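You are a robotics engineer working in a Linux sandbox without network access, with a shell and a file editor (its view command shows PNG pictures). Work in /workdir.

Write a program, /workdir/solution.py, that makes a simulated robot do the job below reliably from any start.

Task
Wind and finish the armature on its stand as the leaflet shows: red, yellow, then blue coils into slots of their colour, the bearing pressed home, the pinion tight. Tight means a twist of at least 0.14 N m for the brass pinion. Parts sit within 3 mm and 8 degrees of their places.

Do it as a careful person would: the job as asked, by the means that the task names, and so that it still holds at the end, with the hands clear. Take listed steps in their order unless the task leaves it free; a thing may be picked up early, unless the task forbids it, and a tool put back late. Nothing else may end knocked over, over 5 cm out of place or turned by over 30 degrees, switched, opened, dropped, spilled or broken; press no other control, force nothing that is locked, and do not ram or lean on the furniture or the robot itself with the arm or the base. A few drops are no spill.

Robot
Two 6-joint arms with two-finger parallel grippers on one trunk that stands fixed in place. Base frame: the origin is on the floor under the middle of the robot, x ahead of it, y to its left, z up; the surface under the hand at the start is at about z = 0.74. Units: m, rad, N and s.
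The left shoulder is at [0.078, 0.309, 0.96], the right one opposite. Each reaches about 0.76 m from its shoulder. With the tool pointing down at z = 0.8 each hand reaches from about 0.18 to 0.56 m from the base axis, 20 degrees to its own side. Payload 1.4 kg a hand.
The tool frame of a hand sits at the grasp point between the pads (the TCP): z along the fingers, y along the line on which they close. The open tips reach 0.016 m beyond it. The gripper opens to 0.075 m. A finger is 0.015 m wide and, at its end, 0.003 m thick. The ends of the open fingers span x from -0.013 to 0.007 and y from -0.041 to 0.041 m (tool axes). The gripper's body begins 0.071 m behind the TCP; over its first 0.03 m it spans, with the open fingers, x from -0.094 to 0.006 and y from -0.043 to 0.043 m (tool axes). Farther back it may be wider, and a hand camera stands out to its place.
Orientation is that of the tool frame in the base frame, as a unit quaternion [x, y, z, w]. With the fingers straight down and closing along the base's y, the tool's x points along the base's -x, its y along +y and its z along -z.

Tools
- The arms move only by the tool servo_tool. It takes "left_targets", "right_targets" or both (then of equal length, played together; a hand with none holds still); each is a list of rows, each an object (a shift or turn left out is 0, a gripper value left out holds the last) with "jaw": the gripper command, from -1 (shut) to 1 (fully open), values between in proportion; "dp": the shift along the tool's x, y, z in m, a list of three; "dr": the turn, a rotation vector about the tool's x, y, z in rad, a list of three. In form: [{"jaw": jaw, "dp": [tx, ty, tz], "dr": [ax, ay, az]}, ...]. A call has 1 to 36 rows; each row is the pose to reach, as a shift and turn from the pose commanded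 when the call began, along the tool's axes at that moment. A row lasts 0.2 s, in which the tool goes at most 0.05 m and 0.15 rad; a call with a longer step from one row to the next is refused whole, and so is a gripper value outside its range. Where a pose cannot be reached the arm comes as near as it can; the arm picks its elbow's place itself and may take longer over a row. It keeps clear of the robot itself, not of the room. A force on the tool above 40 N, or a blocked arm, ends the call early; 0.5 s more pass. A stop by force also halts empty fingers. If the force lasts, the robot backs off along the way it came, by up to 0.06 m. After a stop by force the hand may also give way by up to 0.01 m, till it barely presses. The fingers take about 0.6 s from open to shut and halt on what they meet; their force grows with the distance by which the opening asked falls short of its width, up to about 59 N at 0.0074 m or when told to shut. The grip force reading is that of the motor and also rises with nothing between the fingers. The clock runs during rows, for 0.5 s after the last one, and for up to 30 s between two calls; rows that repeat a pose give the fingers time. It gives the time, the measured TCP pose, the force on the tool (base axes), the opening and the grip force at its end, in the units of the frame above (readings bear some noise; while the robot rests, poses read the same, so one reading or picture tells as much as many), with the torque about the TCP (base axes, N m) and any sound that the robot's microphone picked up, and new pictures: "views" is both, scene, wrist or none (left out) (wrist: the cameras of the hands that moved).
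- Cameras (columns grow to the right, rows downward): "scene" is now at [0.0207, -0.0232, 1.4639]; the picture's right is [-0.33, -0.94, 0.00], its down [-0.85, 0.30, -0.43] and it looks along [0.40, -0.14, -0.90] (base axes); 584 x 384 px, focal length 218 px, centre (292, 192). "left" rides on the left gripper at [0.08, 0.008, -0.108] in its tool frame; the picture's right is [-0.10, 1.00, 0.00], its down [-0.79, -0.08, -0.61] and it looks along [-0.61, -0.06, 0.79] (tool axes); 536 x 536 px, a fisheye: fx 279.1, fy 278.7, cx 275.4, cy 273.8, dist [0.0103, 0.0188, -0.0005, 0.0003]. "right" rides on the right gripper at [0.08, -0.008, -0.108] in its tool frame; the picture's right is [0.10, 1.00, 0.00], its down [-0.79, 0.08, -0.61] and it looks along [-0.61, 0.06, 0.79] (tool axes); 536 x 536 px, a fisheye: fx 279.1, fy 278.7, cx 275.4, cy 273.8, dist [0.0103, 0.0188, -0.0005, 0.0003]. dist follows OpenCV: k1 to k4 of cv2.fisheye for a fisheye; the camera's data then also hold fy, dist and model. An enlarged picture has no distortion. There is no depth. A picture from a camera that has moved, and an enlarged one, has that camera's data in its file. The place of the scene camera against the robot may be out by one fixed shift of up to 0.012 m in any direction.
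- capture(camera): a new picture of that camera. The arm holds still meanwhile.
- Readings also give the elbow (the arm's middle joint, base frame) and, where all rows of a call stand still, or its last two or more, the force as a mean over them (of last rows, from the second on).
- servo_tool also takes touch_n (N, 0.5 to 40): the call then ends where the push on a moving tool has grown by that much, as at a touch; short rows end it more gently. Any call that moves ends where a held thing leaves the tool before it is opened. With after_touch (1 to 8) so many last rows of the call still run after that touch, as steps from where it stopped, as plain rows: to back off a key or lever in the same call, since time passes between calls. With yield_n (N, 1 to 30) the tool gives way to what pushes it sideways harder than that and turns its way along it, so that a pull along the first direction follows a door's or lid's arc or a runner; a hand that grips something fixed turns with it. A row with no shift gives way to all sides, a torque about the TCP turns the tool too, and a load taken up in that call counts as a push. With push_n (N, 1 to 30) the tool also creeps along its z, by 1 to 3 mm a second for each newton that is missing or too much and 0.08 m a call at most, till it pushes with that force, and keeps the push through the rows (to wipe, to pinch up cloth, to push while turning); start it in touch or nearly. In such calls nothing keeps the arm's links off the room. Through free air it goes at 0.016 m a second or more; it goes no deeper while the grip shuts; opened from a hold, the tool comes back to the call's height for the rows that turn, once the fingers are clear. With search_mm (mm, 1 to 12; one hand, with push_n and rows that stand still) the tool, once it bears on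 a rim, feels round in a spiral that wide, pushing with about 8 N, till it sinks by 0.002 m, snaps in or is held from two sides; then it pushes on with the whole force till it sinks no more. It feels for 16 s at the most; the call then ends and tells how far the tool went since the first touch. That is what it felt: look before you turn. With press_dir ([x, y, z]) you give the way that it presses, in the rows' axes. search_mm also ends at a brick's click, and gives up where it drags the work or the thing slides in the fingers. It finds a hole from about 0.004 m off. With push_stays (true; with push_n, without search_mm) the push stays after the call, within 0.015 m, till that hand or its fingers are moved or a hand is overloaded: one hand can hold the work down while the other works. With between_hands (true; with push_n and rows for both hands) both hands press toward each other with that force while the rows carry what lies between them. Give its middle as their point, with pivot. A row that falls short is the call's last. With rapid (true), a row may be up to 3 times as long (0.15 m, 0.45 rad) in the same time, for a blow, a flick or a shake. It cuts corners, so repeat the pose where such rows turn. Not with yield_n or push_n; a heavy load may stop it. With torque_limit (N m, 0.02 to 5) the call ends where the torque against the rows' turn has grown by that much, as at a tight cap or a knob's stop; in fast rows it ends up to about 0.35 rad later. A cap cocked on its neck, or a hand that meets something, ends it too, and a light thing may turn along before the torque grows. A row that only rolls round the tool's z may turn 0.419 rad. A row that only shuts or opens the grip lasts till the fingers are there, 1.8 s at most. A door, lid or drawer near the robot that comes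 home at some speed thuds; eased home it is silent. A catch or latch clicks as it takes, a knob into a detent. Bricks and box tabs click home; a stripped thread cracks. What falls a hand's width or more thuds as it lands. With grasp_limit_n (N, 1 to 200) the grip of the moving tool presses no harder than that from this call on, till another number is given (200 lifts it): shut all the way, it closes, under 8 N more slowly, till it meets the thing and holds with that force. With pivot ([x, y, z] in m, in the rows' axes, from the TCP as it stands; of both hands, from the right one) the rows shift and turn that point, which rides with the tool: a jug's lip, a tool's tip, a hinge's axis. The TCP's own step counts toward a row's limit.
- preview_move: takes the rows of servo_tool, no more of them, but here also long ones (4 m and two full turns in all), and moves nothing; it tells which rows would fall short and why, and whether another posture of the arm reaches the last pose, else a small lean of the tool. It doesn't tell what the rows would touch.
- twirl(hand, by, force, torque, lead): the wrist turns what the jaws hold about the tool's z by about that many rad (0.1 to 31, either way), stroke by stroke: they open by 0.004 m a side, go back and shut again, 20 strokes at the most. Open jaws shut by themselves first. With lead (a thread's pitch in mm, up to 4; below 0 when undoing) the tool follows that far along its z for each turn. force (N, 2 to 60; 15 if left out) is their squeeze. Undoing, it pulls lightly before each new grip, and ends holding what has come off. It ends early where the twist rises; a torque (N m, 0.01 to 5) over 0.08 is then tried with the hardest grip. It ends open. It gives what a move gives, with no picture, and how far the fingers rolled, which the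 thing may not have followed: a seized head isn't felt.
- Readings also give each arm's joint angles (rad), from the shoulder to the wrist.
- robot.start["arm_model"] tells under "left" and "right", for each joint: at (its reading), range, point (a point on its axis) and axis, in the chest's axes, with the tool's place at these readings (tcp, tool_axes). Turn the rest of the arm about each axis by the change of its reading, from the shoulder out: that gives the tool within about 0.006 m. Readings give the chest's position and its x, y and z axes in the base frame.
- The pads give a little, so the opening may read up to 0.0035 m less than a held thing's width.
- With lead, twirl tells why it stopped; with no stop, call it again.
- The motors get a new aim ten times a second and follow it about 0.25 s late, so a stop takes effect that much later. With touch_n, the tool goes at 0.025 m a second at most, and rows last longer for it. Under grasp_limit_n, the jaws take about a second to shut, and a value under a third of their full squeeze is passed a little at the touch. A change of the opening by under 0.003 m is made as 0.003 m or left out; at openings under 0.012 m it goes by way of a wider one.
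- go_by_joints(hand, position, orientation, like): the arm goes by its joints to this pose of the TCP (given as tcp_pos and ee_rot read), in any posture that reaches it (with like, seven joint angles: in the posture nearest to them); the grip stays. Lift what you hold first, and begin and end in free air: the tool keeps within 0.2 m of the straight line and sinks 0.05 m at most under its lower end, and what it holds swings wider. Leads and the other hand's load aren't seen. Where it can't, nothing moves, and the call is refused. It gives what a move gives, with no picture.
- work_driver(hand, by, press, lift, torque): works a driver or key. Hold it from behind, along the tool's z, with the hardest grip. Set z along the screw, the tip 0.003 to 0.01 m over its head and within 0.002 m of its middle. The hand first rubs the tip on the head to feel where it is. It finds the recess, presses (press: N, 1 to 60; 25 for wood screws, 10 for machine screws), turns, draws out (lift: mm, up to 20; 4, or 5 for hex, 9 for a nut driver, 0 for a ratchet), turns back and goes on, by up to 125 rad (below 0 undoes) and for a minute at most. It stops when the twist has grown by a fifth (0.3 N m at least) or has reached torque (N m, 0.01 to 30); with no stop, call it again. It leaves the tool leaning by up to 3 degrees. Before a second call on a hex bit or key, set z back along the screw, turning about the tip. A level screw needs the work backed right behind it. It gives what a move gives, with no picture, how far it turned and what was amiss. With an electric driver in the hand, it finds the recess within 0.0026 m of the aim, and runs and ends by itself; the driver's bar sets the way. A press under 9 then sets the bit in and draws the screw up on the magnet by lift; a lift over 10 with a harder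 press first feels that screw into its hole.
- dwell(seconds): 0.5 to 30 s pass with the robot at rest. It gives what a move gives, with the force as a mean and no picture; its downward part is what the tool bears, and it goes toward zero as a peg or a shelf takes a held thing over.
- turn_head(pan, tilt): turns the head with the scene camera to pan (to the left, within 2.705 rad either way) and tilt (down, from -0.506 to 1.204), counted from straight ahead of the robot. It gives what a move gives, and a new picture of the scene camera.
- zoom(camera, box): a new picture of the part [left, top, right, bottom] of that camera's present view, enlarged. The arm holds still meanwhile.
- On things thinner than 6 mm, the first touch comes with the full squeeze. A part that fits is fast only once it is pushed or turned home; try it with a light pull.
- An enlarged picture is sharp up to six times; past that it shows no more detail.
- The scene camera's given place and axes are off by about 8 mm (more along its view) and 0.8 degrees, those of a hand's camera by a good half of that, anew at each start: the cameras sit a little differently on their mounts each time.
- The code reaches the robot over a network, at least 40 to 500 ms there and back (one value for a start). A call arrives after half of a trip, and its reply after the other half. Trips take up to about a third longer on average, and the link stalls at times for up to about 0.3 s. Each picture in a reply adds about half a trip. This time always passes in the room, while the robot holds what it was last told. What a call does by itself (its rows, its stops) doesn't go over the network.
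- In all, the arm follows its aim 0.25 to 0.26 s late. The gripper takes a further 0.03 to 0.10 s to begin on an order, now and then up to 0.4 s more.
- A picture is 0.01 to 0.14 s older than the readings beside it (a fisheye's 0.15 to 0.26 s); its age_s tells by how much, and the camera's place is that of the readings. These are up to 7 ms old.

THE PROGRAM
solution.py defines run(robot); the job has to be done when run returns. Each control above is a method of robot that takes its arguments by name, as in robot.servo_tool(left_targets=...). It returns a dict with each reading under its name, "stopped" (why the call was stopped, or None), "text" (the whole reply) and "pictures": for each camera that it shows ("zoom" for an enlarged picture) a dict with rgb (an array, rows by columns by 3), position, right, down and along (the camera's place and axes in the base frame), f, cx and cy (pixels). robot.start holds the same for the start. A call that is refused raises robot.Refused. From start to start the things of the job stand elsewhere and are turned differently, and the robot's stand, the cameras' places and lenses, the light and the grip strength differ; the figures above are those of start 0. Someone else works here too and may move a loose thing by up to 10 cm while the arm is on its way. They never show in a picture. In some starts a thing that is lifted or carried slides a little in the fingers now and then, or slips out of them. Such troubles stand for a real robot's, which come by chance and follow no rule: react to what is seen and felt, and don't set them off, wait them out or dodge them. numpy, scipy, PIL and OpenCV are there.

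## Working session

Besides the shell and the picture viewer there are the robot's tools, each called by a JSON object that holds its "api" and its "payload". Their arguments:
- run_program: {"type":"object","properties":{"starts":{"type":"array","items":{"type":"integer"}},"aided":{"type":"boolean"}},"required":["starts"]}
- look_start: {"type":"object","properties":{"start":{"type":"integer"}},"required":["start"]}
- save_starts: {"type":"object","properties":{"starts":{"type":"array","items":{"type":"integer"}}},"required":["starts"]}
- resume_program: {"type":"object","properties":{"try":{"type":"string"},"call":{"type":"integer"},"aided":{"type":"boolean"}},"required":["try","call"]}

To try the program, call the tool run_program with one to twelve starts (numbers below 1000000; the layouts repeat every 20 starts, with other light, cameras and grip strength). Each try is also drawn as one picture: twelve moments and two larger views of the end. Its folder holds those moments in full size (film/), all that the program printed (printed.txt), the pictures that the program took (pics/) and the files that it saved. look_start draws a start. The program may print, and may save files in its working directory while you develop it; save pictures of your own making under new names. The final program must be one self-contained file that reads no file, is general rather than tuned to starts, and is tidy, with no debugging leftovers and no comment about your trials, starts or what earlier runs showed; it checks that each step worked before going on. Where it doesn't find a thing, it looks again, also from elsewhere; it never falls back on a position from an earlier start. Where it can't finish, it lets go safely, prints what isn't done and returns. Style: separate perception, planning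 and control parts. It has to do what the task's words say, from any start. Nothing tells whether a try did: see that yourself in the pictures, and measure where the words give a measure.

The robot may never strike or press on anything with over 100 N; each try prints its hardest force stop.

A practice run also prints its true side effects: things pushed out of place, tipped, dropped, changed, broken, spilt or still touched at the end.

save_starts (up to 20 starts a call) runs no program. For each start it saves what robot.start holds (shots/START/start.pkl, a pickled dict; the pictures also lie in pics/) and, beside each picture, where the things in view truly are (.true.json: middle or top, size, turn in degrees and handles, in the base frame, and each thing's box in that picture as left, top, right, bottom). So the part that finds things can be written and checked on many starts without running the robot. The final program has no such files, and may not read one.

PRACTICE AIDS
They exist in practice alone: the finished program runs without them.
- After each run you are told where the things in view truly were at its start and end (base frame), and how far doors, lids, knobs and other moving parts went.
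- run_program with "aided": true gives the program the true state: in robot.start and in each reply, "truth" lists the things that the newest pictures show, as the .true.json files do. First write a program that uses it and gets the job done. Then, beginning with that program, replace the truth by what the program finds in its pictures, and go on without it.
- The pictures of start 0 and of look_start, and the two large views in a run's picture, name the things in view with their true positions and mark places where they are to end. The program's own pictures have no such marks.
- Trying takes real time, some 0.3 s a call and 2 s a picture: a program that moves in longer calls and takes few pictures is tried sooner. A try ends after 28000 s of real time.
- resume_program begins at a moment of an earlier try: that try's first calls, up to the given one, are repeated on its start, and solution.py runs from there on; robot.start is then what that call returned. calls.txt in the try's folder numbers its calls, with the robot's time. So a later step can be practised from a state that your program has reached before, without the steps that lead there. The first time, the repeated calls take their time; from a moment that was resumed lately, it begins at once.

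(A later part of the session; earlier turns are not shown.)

```bash
cd /workdir && cat src/30_shapes.py src/40_find.py
```

```text
# ======================================================================================
# Perception: the shapes of the things (millimetres, each in its own frame, z up)
# ======================================================================================

is_red = colour(0, 11, 0.45)
is_yellow = colour(50, 9, 0.55)
is_blue = colour(222, 14, 0.45)
is_stand_blue = colour(203, 22, 0.17, 0.75)
is_copper = colour(20, 10, 0.45)
is_wood = colour(32, 9, 0.27, 0.68)
is_teal = colour(168, 13, 0.35)
is_green = colour(148, 18, 0.2, darkest=8)
is_brass = colour(41, 8, 0.45)
is_cream = colour(50, 18, 0.13, 0.48)
COIL_COLOURS = {"red": is_red, "yellow": is_yellow, "blue": is_blue}

LIGHTER, DARKER, MUCH_DARKER = brighter(1.15), brighter(0.87), brighter(0.72)
EDGE_OF = {tint: border_of(tint) for tint in (is_red, is_yellow, is_blue, is_stand_blue, is_wood,
                                              is_teal, is_green, is_brass, is_cream)}
HOLE_IN = {tint: between(tint, 0.7) for tint in (is_red, is_yellow, is_blue, is_wood)}
BOSS_FOOT, BOSS_RIM = brighter(0.9, is_stand_blue), brighter(1.15, is_stand_blue)


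def on_stand(inner, outer):
    return ~is_stand_blue(inner) & is_stand_blue(outer)


def copper_edge(inner, outer):
    other = (outer[..., 1] < inner[..., 1] - 0.13) | (np.abs(wrap(outer[..., 0] - inner[..., 0], 360.0)) > 13)
    return is_copper(inner) & other


def any_edge(inner, outer):
    return (np.abs(inner[..., 2] - outer[..., 2]) > 0.08 * outer[..., 2]) | (outer[..., 1] > inner[..., 1] + 0.15)


def fingers_shape(opening, eye):
    """Both fingers at this opening, in the tool's frame."""
    outline, half = Outline(eye), opening / MM / 2
    for side in (-1, 1):
        outer = [(6, side * (half + y), z) for y, z in ((2.94, 14.5), (7.66, -12), (11.78, -22), (16.77, -34))]
        inner = [(x, side * (half + y), z) for x, y, z in ((-4, -0.2, 13), (-15.4, 0.2, 5), (-24.2, 0.7, -5), (-41.9, 1.8, -27))]
        for corners, inward in ((outer, -side * Y), (inner, side * Y)):
            for start, end in zip(corners, corners[1:]):
                outline.line(start, end, inward, MUCH_DARKER)
        outline.line((5.5, side * (half + 0.9), 16), (5.5, side * (half + 2.1), 16), -Z, MUCH_DARKER, 0.3)
    return outline


def stand_shape(eye):
    """Origin on the bench under the socket; the socket's slot runs along y."""
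    outline = Outline(eye)
    outline.silhouette(np.vstack([rectangle(50 - dx, 60 - dy, z) for dx, dy, z in (
        (0, 2.5, 0), (2.5, 0, 0), (0, 2.5, 6.9), (2.5, 0, 6.9), (1.8, 1.8, 10.6))]), EDGE_OF[is_stand_blue], 150)
    for corner in rectangle(38, 48):
        outline.silhouette(corner + rings((4.2, 10.6), (4.2, 13.2), (3.6, 13.8), count=6)[:, [1, 0, 2]], on_stand, 18)
    outline.hide(20, 0, 40)
    outline.circle(20.1, 10.6, BOSS_FOOT, (0, 1), side=1)
    outline.circle(20.1, 32.1, BOSS_RIM, side=1)
    outline.silhouette(np.vstack([rectangle(10.5 - cut, 14.9 - cut, z) for cut, z in ((0, 32.3), (0, 39.7), (2.5, 42.2))]),
                       on_stand, 50)
    return outline


SLOTS = [(rotation((75 + 30 * k) * DEG * Z), list(COIL_COLOURS)[k // 2 % 3]) for k in range(12)]


def add_stripes(outline):
    for axes, name in SLOTS:
        edge, (out, side, _) = EDGE_OF[COIL_COLOURS[name]], axes.T
        if out @ (outline.eye - 30 * out) > 0.3 * norm(outline.eye[:2]):
            outline.line(axes @ (30, -1.7, -26.3), axes @ (30, 1.7, -26.3), Z, edge, 1)
            for sign in (-1, 1):
                outline.line(axes @ (30, sign * 2.53, -2), axes @ (30, sign * 2.53, -25.3), -sign * side, edge, 2)


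def core_shape(eye, heads=0.0):
    """Origin on the axis at the slots' tops; the cross pin and the red slots lie along y. Coils stand out by heads."""
    outline = Outline(eye)
    steepness = outline.eye[2] / norm(outline.eye)
    for axes, name in SLOTS:
        tint, (out, side, _) = COIL_COLOURS[name], axes.T
        if steepness > 0.25:
            outline.line(axes @ (16.84, -3.5, 0), axes @ (16.84, 3.5, 0), out, EDGE_OF[tint], 1.3)
            for sign in (-1, 1):
                outline.line(axes @ (19.8, sign * 4.83, 0), axes @ (28, sign * 4.83, 0), -sign * side, EDGE_OF[tint], 1.3)
        if steepness > 0.5:
            outline.loop((rectangle(3.78, 2.37, -1.14) + 23 * X) @ axes.T, HOLE_IN[tint], 1.5, 0.15)
    add_stripes(outline)
    outline.hide(7, 0, 70)
    if heads:
        outline.hide(20, -2, heads - 3)
    return outline


SHAFT_TOP = 66.7


def armature_shape(rings_on, eye):
    """The wound core's stripes and shaft, less what rings (radius, bottom, top) on it or over it hide."""
    outline = Outline(eye)
    add_stripes(outline)
    outline.flanks(5.5, 30, 45.5, any_edge, 1)
    outline.flanks(4, 48.5, 55.5, any_edge, 0.7)
    outline.flanks(3.85, 57, 65, any_edge, 1)
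    outline.circle(3.35, SHAFT_TOP, any_edge, count=24)
    for ring in rings_on:
        outline.hide(*ring)
    return outline


COIL_HEIGHTS = {"red": 45.0, "yellow": 53.0, "blue": 61.0}
LEG = 22.22


def bar_section(middle, wide, half_wide, half_thick, rounding, thick=Y):
    angles = (np.arange(16) + 0.5) * np.pi / 8
    u = np.sign(np.cos(angles)) * (half_wide - rounding) + rounding * np.cos(angles)
    v = np.sign(np.sin(angles)) * (half_thick - rounding) + rounding * np.sin(angles)
    return np.asarray(middle, float) + np.outer(u, wide) + np.outer(v, thick)


def coil_shape(name, low, eye):
    """Origin between the legs' ends, the head bowed toward y; the legs show from low upward."""
    outline = Outline(eye)
    head, edge = COIL_HEIGHTS[name] - 3.38, EDGE_OF[COIL_COLOURS[name]]
    for side in (-1, 1):
        spine = [((side * LEG, 0, max(low, 4.3)), side * X)]
        for angle, bow in ((0, 0), (30, 0), (60, 0.26), (90, 1.64)):
            out = side * np.cos(angle * DEG) * X + np.sin(angle * DEG) * Z
            spine.append(((side * (LEG - 7.05), bow, head - 7.05) + 7.05 * out, out))
        spine.append(((side * 10.9, 2.96, head), Z))
        point = [] if low else [bar_section((side * LEG, 0, 0.3), side * X, 1.5, 1.0, 0.5)]
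        outline.sweep(point + [bar_section(middle, wide, 2.99, 1.78, 0.9) for middle, wide in spine], copper_edge)
    sleeve = [bar_section((10.07 * t, 4.4 - t * t, head), Z, 3.38, 1.94, 0) for t in np.linspace(-1, 1, 5)]
    outline.sweep(sleeve, edge, 1.2)
    for side, corners in ((-1, sleeve[0][::4]), (1, sleeve[-1][::4])):
        sight = unit(outline.eye - corners.mean(0))
        for start, end in zip(corners, np.roll(corners, -1, 0)):
            if unit((start + end) / 2 - corners.mean(0)) @ sight > 0.3 and abs(sight[0]) < 0.6:
                outline.line(0.85 * start + 0.15 * end, 0.15 * start + 0.85 * end, -side * X, edge, 1.0)
    return outline


RACK_PLACES = 42.0 * (np.arange(6) - 2.5)
RACK_FLOOR, RACK_TOP = 6.0, 22.05


def rack_shape(empty, eye):
    """Origin on the bench under its middle, long along y; the holes of the empty places show."""
    outline = Outline(eye)
    outline.silhouette(np.vstack([rectangle(35.9, 125.7, z) for z in (0, RACK_TOP)]), EDGE_OF[is_wood], 260)
    for place, y in enumerate(RACK_PLACES):
        for x in (-LEG, LEG):
            corners = rectangle(4.5, 3.31, RACK_TOP) + (x, y, 0)
            if place in empty:
                outline.loop(corners, HOLE_IN[is_wood], 0.7, 0.08)
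            else:
                outline.line(corners[0], corners[3], -X, HOLE_IN[is_wood], 1.2)
                outline.line(corners[1], corners[2], X, HOLE_IN[is_wood], 1.2)
    return outline


def tube(radius, height, cut=0.3):
    return rings((radius - cut, 0), (radius, cut), (radius, height - cut), (radius - cut, height))


def band_shape(eye):
    outline = Outline(eye)
    outline.silhouette(tube(29.5, 11.14), EDGE_OF[is_cream], 100)
    outline.circle(26.91, 11.14, EDGE_OF[is_cream], (1, 0), side=1)
    outline.circle(29.16, 10.94, LIGHTER, side=1)
    outline.circle(26.91, 10.94, LIGHTER, (1, 0), side=-1)
    return outline


def collar_shape(eye):
    outline = Outline(eye)
    outline.silhouette(tube(10, 7.24), EDGE_OF[is_teal])
    outline.circle(9.96, 7.09, LIGHTER, side=1)
    outline.circle(5.5, 7.04, DARKER)
    return outline


def fan_shape(eye):
    outline = Outline(eye)
    outline.circle(26, 0, EDGE_OF[is_green], (-1, 1), side=1, count=160)
    outline.flanks(26, 0, 6, EDGE_OF[is_green], 1)
    outline.circle(9.74, 9.15, LIGHTER, count=40)
    outline.circle(5.72, 8.95, DARKER, count=40)
    return outline


def bearing_shape(eye):
    outline = Outline(eye)
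    outline.circle(9.06, 8.39, MUCH_DARKER, side=1)
    outline.circle(9.06, 7.15, MUCH_DARKER, side=-1)
    outline.circle(5.97, 8.39, MUCH_DARKER, (1, 0), side=-1, count=40)
    outline.circle(5.97, 7.15, MUCH_DARKER, (1, 0), side=1, count=40)
    outline.circle(4.31, 8.19, DARKER, count=30)
    outline.silhouette(tube(10.5, 8.39), any_edge, 40)
    return outline


def pinion_shape(eye):
    outline, top = Outline(eye), 16.8 * Z
    outline.circle(4.17, top[2], DARKER, count=40)
    for out in radial(np.arange(14) * np.pi / 7):
        across, nearness = np.cross(Z, out), out @ unit(outline.eye * (1, 1, 0))
        edge = EDGE_OF[is_brass] if nearness < -0.3 else LIGHTER
        for side in (-1, 1):
            outline.line(10.3 * out + 1.46 * side * across + top, 12.2 * out + 0.83 * side * across + top, -side * across, edge, 0.8)
        tip = np.array([12.5 * out - 0.5 * across, 12.5 * out + 0.5 * across])
        outline.line(*(tip + top), -out, edge, 0.5)
        if nearness > 0.6:
            outline.line(*(tip + 4.22 * Z), Z, EDGE_OF[is_brass], 0.5)
    return outline


# ======================================================================================
# Perception: finding the things on the bench
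# ======================================================================================

BENCH = 0.74


def bench_white(picture):
    """The colour that the grey bench has in this picture."""
    view = View(picture)
    spots = np.array([(x, y, BENCH) for x in np.linspace(0.25, 0.55, 20) for y in np.linspace(-0.45, 0.35, 40)])
    pixels = view.project(spots)
    colours = view.sample(pixels[view.shows(pixels)][None])[0]
    return np.median(colours[colours.sum(1) > 0.7 * np.percentile(colours.sum(1), 70)], axis=0)


def patches(view, mask, height, gap):
    """The mask's patches, laid on the level at this height: middle, heading of the width, width, length."""
    size = max(1, int(gap * view.pixels_per_metre(view.on_level(view.size / 2, height))))
    mask = cv2.morphologyEx(mask.astype(np.uint8), cv2.MORPH_CLOSE, np.ones((size, size), np.uint8))
    found = []
    for contour in cv2.findContours(mask, cv2.RETR_EXTERNAL, cv2.CHAIN_APPROX_NONE)[0]:
        if len(contour) >= 8:
            middle, sides, angle = cv2.minAreaRect(view.on_level(contour[:, 0], height)[:, :2].astype(np.float32))
            found.append((np.array(middle), (angle + 90 * (sides[0] > sides[1])) * DEG, min(sides), max(sides)))
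    return found


def tinted(tint):
    return lambda view: tint(view.hsv)


def slot_colours(view):
    return is_red(view.hsv) | is_yellow(view.hsv) | is_blue(view.hsv)


def dark_spots(view):
    light = view.hsv[..., 2]
    size = 2 * int(4 * MM * view.pixels_per_metre(view.on_level(view.size / 2, BENCH))) + 3
    return (light < 0.62 * cv2.morphologyEx(light, cv2.MORPH_CLOSE, np.ones((size, size), np.uint8))) & (view.hsv[..., 1] < 0.3)


class Thing:
    """What a thing looks like. Its patch in a picture lies at some height and has a width and length (mm)."""

    def __init__(self, name, shape, mask, level, widths, lengths, radius, height, headings=(0,), origin=0.0, squared=False):
        self.name, self.shape, self.mask = name, shape, mask
        self.widths, self.lengths = np.array(widths) * MM, np.array(lengths) * MM
        self.level, self.radius, self.height, self.origin = level * MM, radius * MM, height * MM, origin * MM
        self.headings, self.squared = np.array(headings) * DEG, squared

    def sightings(self, view, allowed=lambda point: True):
        """Where the thing might stand in this view, the likeliest first, with their scores."""
        found = []
        for middle, heading, width, length in patches(view, self.mask(view), BENCH + self.level, 0.2 * self.radius):
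            point = np.r_[middle, BENCH + self.origin]
            if self.widths[0] < width < self.widths[1] and self.lengths[0] < length < self.lengths[1] and allowed(point):
                guess, score = self.best_heading(view, upright(point, heading * self.squared), 0.5 * self.radius)
                found.append((on_bench(view, guess, self.origin), score))
        return sorted(found, key=lambda sighting: -sighting[1])

    def best_heading(self, view, guess, reach):
        return max((slide_onto(view, self.shape, guess @ upright(ORIGIN, turn), reach) for turn in self.headings),
                   key=lambda match: match[1])


def on_bench(view, frame, origin):
    """The frame moved along the line of sight till it stands at its height over the bench."""
    return pose(view.on_level(view.project(frame[:3, 3]), BENCH + origin), frame[:3, :3])


STAND = Thing("stand", stand_shape, tinted(is_stand_blue), 6, (85, 125), (105, 150), 78, 42, squared=True)
RACK = Thing("rack", partial(rack_shape, ()), tinted(is_wood), 14, (60, 135), (225, 300), 60, 67, squared=True)
CORE = Thing("core", core_shape, slot_colours, 92, (35, 80), (50, 105), 30, 169, np.arange(0, 180, 7.5), origin=102)
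BAND = Thing("band", band_shape, tinted(is_cream), 6, (25, 75), (48, 90), 29.5, 11.5)
COLLAR = Thing("collar", collar_shape, tinted(is_teal), 4, (12, 28), (15, 36), 10.2, 7.5)
FAN = Thing("fan", fan_shape, tinted(is_green), 4, (35, 64), (43, 72), 26, 9.5)
BEARING = Thing("bearing", bearing_shape, dark_spots, 6, (8, 28), (12, 36), 10.5, 8)
PINION = Thing("pinion", pinion_shape, tinted(is_brass), 9, (16, 36), (20, 52), 12.5, 17, np.arange(0, 25, 4.3))
RINGS = (BAND, COLLAR, FAN, BEARING, PINION)


def in_rack(place, bow):
    """The pose, in the rack's frame, of a coil in this place; bow is 1 or -1."""
    return upright(np.array([0, RACK_PLACES[place], RACK_FLOOR]) * MM, (1 - bow) * np.pi / 2)


def racked_coil(name):
    return partial(coil_shape, name, RACK_TOP - RACK_FLOOR + 2)


def find_coils(view, rack):
    """The colour and the bow of the coil in each place of the rack that holds one."""
    coils = {}
    for place in range(len(RACK_PLACES)):
        scores = {}
        for name, tint in COIL_COLOURS.items():
            for bow in (1, -1):
                frame = rack @ in_rack(place, bow)
                sleeve = [(x, 4, COIL_HEIGHTS[name] - z) for x in range(-8, 9, 2) for z in (0.5, 2, 3.5)]
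                showing = max(tint(view.colours_at(view.project(apply(frame, (sleeve + lean * Y) * MM)))).mean()
                              for lean in (-2, 0, 2))
                if showing > 0.5:
                    scores[name, bow] = showing + fit_shape([view], racked_coil(name), frame, spread(1, 2, 1), 1.5 * MM).share
        if scores:
            coils[place] = max(scores, key=scores.get)
    return coils


def find_leaflet(view):
    """The two ends of the leaflet's foot, left one first, or None."""
    light = cv2.GaussianBlur(view.hsv[..., 2], (0, 0), 1.0)
    paper = (light > 1.3 * np.median(light[len(light) // 3:])) & (view.hsv[..., 1] < 0.2)
    paper = cv2.morphologyEx(paper.astype(np.uint8), cv2.MORPH_CLOSE, np.ones((5, 5), np.uint8))
    paper = cv2.morphologyEx(paper, cv2.MORPH_OPEN, np.ones((7, 7), np.uint8))
    for contour in sorted(cv2.findContours(paper, cv2.RETR_EXTERNAL, cv2.CHAIN_APPROX_NONE)[0], key=cv2.contourArea)[::-1]:
        corners = view.on_level(cv2.approxPolyDP(cv2.convexHull(contour), 4, True)[:, 0], BENCH)
        sides = [(a, b) for a, b in zip(corners, np.roll(corners, -1, 0)) if abs(a[1] - b[1]) > 0.15]
        if sides and corners[:, 0].min() > 0.4:
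            return sorted(min(sides, key=lambda side: side[0][0] + side[1][0]), key=lambda corner: -corner[1])
    return None


def before_leaflet(foot, eye, point):
    """Whether this point on the bench is in plain view, and not just a picture on the leaflet."""
    if foot is None:
        return True
    left, right = foot
    side = lambda a, b: np.cross(b - a, point - a)[2]
    return side(left, right) < 0 or side(eye, left) > 0.01 or side(eye, right) < -0.01
```

```bash
cd /workdir && cat src/50_kinematics.py src/55_plan.py src/57_grasps.py src/60_arm.py
```

```text
# ======================================================================================
# Planning: the arm's kinematics
# ======================================================================================

JOINTS = [0, 1, 3, 4, 5, 6]


class Kinematics:
    """One arm's six joints, from the model that the robot gives at the start."""

    def __init__(self, start, side):
        model, chest = start["arm_model"][side], np.array(start["chest position"])
        self.home = np.array(model["at"])[JOINTS]
        self.low, self.high = np.array(model["range"])[JOINTS].T
        self.points = np.array(model["point"])[JOINTS] + chest
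        self.axes = unit(np.array(model["axis"])[JOINTS])
        self.crosses = [np.cross(np.eye(3), axis) for axis in self.axes]
        self.tool = pose(model["tcp"] + chest, Rotation.from_matrix(np.transpose(model["tool_axes"])).as_matrix())

    def corrected(self, errors):
        """The same arm with errors in its six joint readings and in the place of its base."""
        other = copy.copy(self)
        other.home, other.points, other.tool = self.home - errors[:6], self.points + errors[6:], shifted(self.tool, errors[6:])
        return other

    def chain(self, joints):
        """The tool's pose and its Jacobian."""
        link, axes, points = np.eye(4), [], []
        for axis, cross, point, angle in zip(self.axes, self.crosses, self.points, joints - self.home):
            axes.append(link[:3, :3] @ axis)
            points.append(apply(link, point))
            turn = np.eye(3) + np.sin(angle) * cross + (1 - np.cos(angle)) * cross @ cross
            link = link @ pose(point - turn @ point, turn)
        tool = link @ self.tool
        return tool, np.vstack([np.cross(axes, tool[:3, 3] - np.array(points)).T, np.transpose(axes)])

    def forward(self, joints):
        return self.chain(joints)[0]

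    def bearing(self, point):
        """The direction in which the arm reaches out to this point."""
        way = point - self.points[0]
        return np.arctan2(way[1], way[0])

    def solve(self, goal, joints=None):
        """The joint angles for a tool pose, limits aside, or None where the arm is too short."""
        if joints is None:
            bearing = self.bearing(goal[:3, 3])
            turn = wrap(np.arctan2(-goal[0, 1], goal[1, 1]) - bearing)
            joints = np.array([self.axes[0, 2] * bearing, 0.6, 1.3, 1.0, np.pi / 2, np.sign(self.axes[5, 2]) * turn])
        for _ in range(30):
            tool, jacobian = self.chain(joints)
            error = difference(goal, tool)
            if np.abs(error).max() < 1e-6:
                return joints
            step = np.linalg.solve(jacobian.T @ jacobian + 1e-6 * np.eye(6), jacobian.T @ error)
            joints = joints + step * min(1.0, 0.5 / np.abs(step).max())
        return None

    def margin(self, joints):
        """How far the joints are from their nearest limit; the stretched elbow counts as one."""
        if joints is None:
            return -np.pi
        return min((joints - self.low).min(), (self.high - joints).min(), 0.55 * (joints[2] - 0.3))


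def hand_axes(heading, tilt):
    """Fingers down, the camera looking along heading, the tips swung ahead by tilt."""
    return rotation(heading * Z) @ rotation(-tilt * Y) @ np.diag([-1.0, 1.0, -1.0])


# ======================================================================================
# Planning: grasps and routes that keep clear of the things on the bench
# ======================================================================================

TIP = np.array([1.5, 0, 16]) * MM


def spanned(corners, count):
    """Points along the sides of a closed polygon."""
    corners = np.asarray(corners, float)
    return np.vstack([np.linspace(a, b, count, endpoint=False) for a, b in zip(corners, np.roll(corners, -1, 0))])


def hand_points(opening):
    """Points on the fingers, the gripper's body, the wrist and the camera, in the tool's frame."""
    half = opening / MM / 2
    fingers = [spanned([(6, side * y, z), (6, side * (y + thick), z), (back, side * (y + thick), z), (back, side * y, z)], 3)
               for side in (-1, 1) for y, thick, back, z in
               ((half, 3, -5, 16), (half, 5, -15, 5), (half, 8, -28, -10), (half, 14, -42, -27), (half, 22, -62, -45), (half, 30, -94, -62))]
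    body = [spanned(rectangle(50, 50, z) - 44 * X, 6) for z in (-71, -105)]
    wrist = rings((36, -135), (36, -170), (42, -210), count=10) - 44.5 * X
    camera = [rectangle(16, 22, z) + 86 * X for z in (-98, -128)] + [np.linspace((80, 0, -125), (0, 0, -150), 5)]
    return np.vstack(fingers + body + [wrist] + camera) * MM


class Obstacles:
    """Named groups of upright blocks, each a level line with a radius and the height of its top."""

    def __init__(self):
        self.groups = {}

    def post(self, name, middle, *profile):
        self.groups[name] = [np.r_[middle[:2], middle[:2], radius * MM, BENCH + top * MM] for radius, top in profile]

    def walls(self, name, frame, *blocks):
        self.groups[name] = [np.r_[apply(frame, np.r_[a, 0] * MM)[:2], apply(frame, np.r_[b, 0] * MM)[:2], radius * MM, BENCH + top * MM]
                             for a, b, radius, top in blocks]

    def clearance(self, points, but=()):
        blocks = np.array([block for name, group in self.groups.items() if name not in but for block in group])
        way, offset = blocks[:, 2:4] - blocks[:, :2], points[:, None, :2] - blocks[:, :2]
        share = np.clip((offset * way).sum(-1) / ((way ** 2).sum(-1) + 1e-12), 0, 1)
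        beside = np.linalg.norm(offset - share[..., None] * way, axis=-1) - blocks[:, 4]
        above = points[:, 2:] - blocks[:, 5]
        return float(np.where((beside > 0) & (above > 0), np.hypot(beside, above), np.maximum(beside, above)).min())


def hand_at(tip, heading, tilt):
    """The tool's pose with the middle of the fingertips at this point."""
    axes = hand_axes(heading, tilt)
    return pose(tip - axes @ TIP, axes)


def within_reach(kinematics, goal):
    """The joints for this pose or, out of reach, for the pose leant outward by as little as will do."""
    across = np.cross(radial(kinematics.bearing(goal[:3, 3])), Z)
    for lean in np.arange(0, 31, 3) * DEG:
        joints = kinematics.solve(nudged(goal, np.r_[ORIGIN, lean * across]))
        if kinematics.margin(joints) > 2 * DEG:
            return joints
    return None


def plan_route(kinematics, joints, goal, points, obstacles):
    """Joint waypoints to a goal that keep these points of the hand and its load clear, over the lowest way."""
    def room(first, second):
        count = int(np.abs(second - first).max() / 0.04) + 2
        return min(obstacles.clearance(apply(kinematics.forward(first + share * (second - first)), points))
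                   for share in np.linspace(0, 1, count))

    start, end = kinematics.forward(joints), kinematics.forward(goal)
    wanted = [min(0.02, room(ends, ends) - 0.003) for ends in (joints, goal)]
    if room(joints, goal) > 0.02:
        return [goal]
    for height in np.arange(min(start[2, 3], end[2, 3]), 1.08, 0.015):
        up, down = (within_reach(kinematics, shifted(frame, max(height - frame[2, 3], 0) * Z)) for frame in (start, end))
        if up is None or down is None:
            continue
        if room(up, down) > min(0.02, room(up, up) - 0.002, room(down, down) - 0.002) > 0.008 \
                and room(joints, up) > wanted[0] and room(down, goal) > wanted[1]:
            return [up, down, goal]
    return None


# ======================================================================================
# Planning: which hand carries a thing, and how it takes hold of it
# ======================================================================================

SEAT = 105.7 * MM
COIL_DEPTH, COIL_ENTRY, COIL_GRIP = 34 * MM, 15 * MM, 20 * MM
COIL_WIDTH, COIL_OPENING = 50.4 * MM, 64 * MM
COIL_HOVER = pose((0, 3 * MM, 36 * MM))


def coil_mouths(name):
    """The two poses, in the core's frame, in which a coil of this colour stands on its slots."""
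    first = 60 * list(COIL_COLOURS).index(name) - 90
    return [upright(ORIGIN, (first + half) * DEG) @ pose(5.95 * MM * Y) for half in (0, 180)]


def rack_mouth(place, bow):
    return shifted(in_rack(place, bow), (RACK_TOP - RACK_FLOOR) * MM * Z)


def coil_points(name):
    top = COIL_HEIGHTS[name]
    return np.array([(x, 0, z) for x in (-25, 25) for z in np.linspace(0, top - 5, 5)] + [(0, 6, top - 7), (0, 6, top)]) * MM


def lifted(frame, *heights):
    return [shifted(frame, height * Z) for height in heights]


def rating(hand, tools, opening, but=()):
    """How well a hand takes these poses: 0 with room to spare, below -20 if it does not."""
    margin = 20 * DEG
    for tool in tools:
        margin = min(margin, hand.kinematics.margin(hand.kinematics.solve(tool)))
        if margin < 3 * DEG:
            return -np.inf
    points = hand_points(opening)
    room = min(hand.obstacles.clearance(apply(tool, points), but) for tool in tools)
    return margin / DEG - 20 - 3 * max(8 - room / MM, 0)


class Carry:
    """A hand and its grasp (the tool's pose in the thing's frame) for one move of a coil."""

    def __init__(self, hands, name, place, start, mouth, into):
        self.place, self.into, self.score = place, into, -np.inf
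        for tilt in sorted(range(4, 41, 4), key=lambda tilt: abs(tilt - 27)):
            for hand in hands:
                for side in (1, -1):
                    cost = 0.2 * abs(tilt - 27) + 0.5 * max(tilt - 34, 0)
                    grasp = hand_at((COIL_HEIGHTS[name] * MM - COIL_GRIP) * Z, side * np.pi / 2, tilt * DEG)
                    if -cost > self.score:
                        score = rating(hand, lifted(start @ grasp, 0, 0.04) + lifted(mouth @ grasp, 0) + lifted(mouth @ COIL_HOVER @ grasp, 0.005),
                                       COIL_OPENING, (place, "core", "rack")) - cost
                        if score > self.score:
                            self.score, self.hand, self.grasp = score, hand, grasp


def plan_coil(hands, bench, place, mouth):
    """The score and the moves that bring a coil to its slots: at once, or by way of a free place in the rack."""
    (name, bow), rack = bench.coils[place], bench.places["rack"]
    start, end = rack @ in_rack(place, bow), bench.places["core"] @ mouth
    direct = Carry(hands, name, place, start, end, None)
    best = direct.score, [direct]
    for free in sorted(set(range(len(RACK_PLACES))) - set(bench.coils) | {place}):
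        for bow in (1, -1):
            if best[0] < -9:
                second = Carry(hands, name, free, rack @ in_rack(free, bow), end, None)
                if second.score - 5 > best[0]:
                    first = Carry(hands, name, place, start, rack @ rack_mouth(free, bow), (free, bow))
                    best = max(best, (first.score + second.score - 5, [first, second]), key=lambda plan: plan[0])
    return best


def plan_winding(hands, bench, name, mouths):
    """The first move toward putting the coils of this colour on these mouths, and the mouth that it is for."""
    places = [place for place, coil in bench.coils.items() if coil[0] == name]
    plans = {(place, k): plan_coil(hands, bench, place, mouth) for place in places for k, mouth in enumerate(mouths)}
    pairings = [list(zip(order, range(len(mouths)))) for order in permutations(places, len(mouths))]
    if not pairings:
        raise Unfinished(f"a {name} coil is missing")
    pairs = max(pairings, key=lambda pairs: sum(plans[pair][0] for pair in pairs))
    pair = max(pairs, key=lambda pair: plans[pair][0])
    if plans[pair][0] < -40:
        raise Unfinished(f"no hand can bring a {name} coil to its slots")
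    return plans[pair][1][0], pair[1]


RING_SEATS = {BAND: 0.0, COLLAR: 28.5 * MM, FAN: 36.3 * MM, BEARING: 46.8 * MM, PINION: 54.8 * MM}
RING_GRIPS = {BAND: 5 * MM, COLLAR: 3.5 * MM, FAN: 3.5 * MM, BEARING: 3.5 * MM, PINION: 8 * MM}


def ring_opening(ring):
    return min(2 * ring.radius + 18 * MM, Arm.OPEN)


def facing(tool):
    """The heading in which a hand's camera looks."""
    return np.arctan2(-tool[0, 1], tool[1, 1])


def best_heading(hand, tip, tilt, opening, heights, but):
    """The score and the heading with which a hand best brings its tips to a point and sees it."""
    best = -np.inf, 0.0
    for turn in sorted(range(-105, 106, 15), key=abs):
        cost, heading = 0.03 * abs(turn), hand.kinematics.bearing(tip) + turn * DEG
        if -cost > best[0]:
            tools = lifted(hand_at(tip, heading, tilt), *heights)
            sight = np.linspace(apply(tools[0], hand.mount[:3, 3]), tip + 0.02 * Z, 12)
            blocked = max(0.012 - hand.obstacles.clearance(sight, but), 0) / MM
            best = max(best, (rating(hand, tools, opening, but) - cost - blocked, heading))
    return best


def plan_ring(hands, ring, place, core):
    """The hand, its tilt, and its headings on the bench and at the shaft, for fitting a ring."""
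    best, grip, opening = (-np.inf,), RING_GRIPS[ring] * Z, ring_opening(ring)
    for tilt in (20, 25, 15, 30, 10, 35, 40):
        for hand in hands:
            cost = 0.3 * abs(tilt - 20)
            if -cost - 1 > best[0]:
                pick = best_heading(hand, place[:3, 3] + grip, tilt * DEG, opening, (0, 0.04), (ring.name,))
                put = best_heading(hand, apply(core, grip), tilt * DEG, opening, (RING_SEATS[ring], 0.09), ("core", "coils"))
                best = max(best, (pick[0] + put[0] - cost, hand, tilt * DEG, pick[1], put[1]), key=lambda plan: plan[0])
    if best[0] < -45:
        raise Unfinished(f"no hand can bring the {ring.name} to the shaft")
    return best[1:]


# ======================================================================================
# Control: one arm with soft, sticky joints
# ======================================================================================

class Unfinished(Exception):
    """A step that could not be done."""


def eased(rows):
    """The parts of a way that are done after each row, where it takes so many rows at full pace."""
    count = max(1, int(np.ceil(1.5 * rows)))
    even = np.arange(1, count + 1) / count
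    return even - 0.7 * np.sin(2 * np.pi * even) / (2 * np.pi)


class Arm:
    """Moves one arm by its joints, leading each by as much as its friction holds it back."""

    OPEN = 75 * MM
    STEP, TURN, ROWS = 0.045, 0.135, 36
    SAG = np.array([0, -5.5, -5, 0, 0, 0]) * 1e-3
    FRICTION = np.array([9, 33, 20, 24, 20, 17]) * 1e-3
    PRELOAD = np.array([4, 0, 0, 0, 7, 7]) * 1e-3
    STIFFNESS = np.array([80.0, 80, 80, 10, 10, 10])
    READING_ERRORS = np.array([15, 15, 15, 60, 60, 60, 12, 12, 8]) * 1e-3
    SIGHTING_ERRORS = spread(3, 0.4, 0.7)

    def __init__(self, robot, side):
        self.robot, self.side = robot, side
        self.as_read = self.kinematics = Kinematics(robot.start, side)
        self.errors, self.doubt = np.zeros(9), np.diag(self.READING_ERRORS ** 2)
        self.aim, self.weight = self.as_read.home.copy(), 0.0
        self.leads = {sign: self.SAG + sign * self.FRICTION for sign in (-1, 1)}
        self.note(robot.start)

    def note(self, reply):
        """Takes in the readings of a reply; the joint angles are refined by the finer pose reading."""
        read = lambda name: np.array(reply[f"{self.side}_{name}"], float)
        coarse = read("joint angles")[JOINTS]
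        tool, jacobian = self.as_read.chain(coarse)
        miss = difference(pose(read("tcp_pos"), Rotation.from_quat(read("ee_rot")).as_matrix()), tool)
        weights = np.repeat([3.0, 0.5], 3)
        self.joints = coarse + np.linalg.lstsq(np.vstack([jacobian * weights[:, None], np.eye(6)]),
                                               np.r_[miss * weights, np.zeros(6)], rcond=None)[0]
        self.tool = self.kinematics.forward(self.joints)
        self.force, self.width, self.reply = read("force"), float(read("width")), reply

    def calibrate(self, seen, known):
        """Learns the errors of the readings from a landmark; returns where it is seen with them removed."""
        in_hand = inverse(self.tool) @ seen
        slope = np.hstack([self.kinematics.chain(self.joints)[1], np.eye(6, 3)])
        gain = self.doubt @ slope.T @ np.linalg.inv(slope @ self.doubt @ slope.T + np.diag(self.SIGHTING_ERRORS ** 2))
        self.errors = self.errors + gain @ difference(known @ inverse(in_hand), self.tool)
        self.doubt = self.doubt - gain @ slope @ self.doubt
        self.kinematics = self.as_read.corrected(self.errors)
        self.tool = self.kinematics.forward(self.joints)
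        return self.tool @ in_hand

    def send(self, aims, opening=None, **options):
        """Plays these joint aims, a row each; a step too long for one row is split."""
        aims = np.clip(aims, self.kinematics.low + 0.004, self.kinematics.high - 0.004)
        rows, last = [], self.aim
        for aim in aims:
            step = difference(self.as_read.forward(aim), self.as_read.forward(last))
            count = int(max(norm(step[:3]) / self.STEP, norm(step[3:]) / self.TURN)) + 1
            rows += [last + (aim - last) * (k + 1) / count for k in range(count)]
            last = aim
        jaw = {} if opening is None else {"jaw": float(np.clip(2 * opening / self.OPEN - 1, -1, 1))}
        for first in range(0, len(rows), self.ROWS):
            part = rows[first:first + self.ROWS]
            back = inverse(self.as_read.forward(self.aim))
            steps = [back @ self.as_read.forward(aim) for aim in part]
            targets = [{"dp": step[:3, 3].tolist(), "dr": rotation_vector(step[:3, :3]).tolist(), **jaw} for step in steps]
            self.note(self.robot.servo_tool(**{f"{self.side}_targets": targets}, **options))
            self.aim = part[-1]
            if self.reply["stopped"]:
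                return False
        return True

    def resting(self, joints):
        """The aim at which friction holds these joint angles with room to either side."""
        return self.borne(joints) + (self.leads[1] + self.leads[-1]) / 2 + self.PRELOAD

    def borne(self, joints):
        return joints + self.weight * self.kinematics.chain(joints)[1][2] / self.STIFFNESS

    def led(self, path):
        """The aims that draw the joints along this path, which begins where they are."""
        aims, lead = [], self.resting(path[0]) - self.borne(path[0])
        for before, after in zip(path, path[1:]):
            moving = (np.abs(after - before) > 2e-4) & (np.abs(path - path[0]).max(0) > 1.5e-3)
            turned = np.where(moving, np.where(after > before, self.leads[1], self.leads[-1]), lead)
            if not aims:
                aims.append(self.borne(before) + lead + 0.85 * (turned - lead))
            lead = turned
            aims.append(self.borne(after) + lead)
        return aims

    def follow(self, path, opening=None, learn=True):
        """Runs along a joint path and comes to rest at its end."""
        path = np.array([self.joints, *path])
        aims = self.led(path)
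        if not self.send(aims + [aims[-1], self.resting(path[-1])], opening):
            raise Unfinished(f"the {self.side} arm was stopped: {self.reply['stopped']}")
        if learn:
            way, miss = path[-1] - path[-2], np.clip(path[-1] - self.joints, -0.01, 0.01)
            for sign in (-1, 1):
                self.leads[sign] += 0.4 * miss * ((sign * way > 2e-4) & (sign * (path[-1] - path[0]) > 0.012))

    def joints_for(self, goal, joints=None):
        joints = self.kinematics.solve(goal, joints)
        if self.kinematics.margin(joints) < 0:
            raise Unfinished(f"the {self.side} arm cannot reach {goal[:3, 3].round(3)}")
        return joints

    def travel(self, route, opening=None, pace=0.035):
        """Goes through free air by way of these joint angles."""
        path, last = [], self.joints
        for joints in route:
            step = difference(self.kinematics.forward(joints), self.kinematics.forward(last))
            length = max(norm(step[:3]), norm(step[3:]) / 3, np.abs(joints - last).max() / 3)
            if length > 1e-3 or joints is route[-1]:
                path += list(last + eased(length / pace)[:, None] * (joints - last))
                last = joints
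        self.follow(path, opening)

    def line(self, goal, pace):
        step, joints, path = difference(goal, self.tool), self.joints, []
        swing = np.abs(self.joints_for(goal) - joints)[:4].max()
        for share in eased(max(norm(step[:3]), norm(step[3:]) / 3, swing / 3.5) / pace):
            joints = self.joints_for(nudged(self.tool, share * step), joints)
            path.append(joints)
        return path

    def slide(self, goal, opening=None, pace=0.008, learn=True):
        """Goes to a pose along a straight line."""
        self.follow(self.line(goal, pace), opening, learn)

    def trim(self, point, shift, turn=0.0):
        """Shifts a point of the tool sideways, and turns it about the upright, by the wrist's joints alone."""
        jacobian = self.kinematics.chain(self.joints)[1][:, 3:]
        slope = np.vstack([(jacobian[:3] + np.cross(jacobian[3:].T, point - self.tool[:3, 3]).T)[:2], jacobian[5]])
        step = np.zeros(6)
        if turn:
            step[3:] = np.linalg.solve(slope, np.r_[shift[:2], turn])
        else:
            step[3:5] = np.linalg.solve(slope[:2, :2], shift[:2])
        self.follow([self.joints + step], learn=False)

    def set_jaw(self, opening, rows=1, **options):
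        self.send([self.aim] * rows, opening, **options)
```

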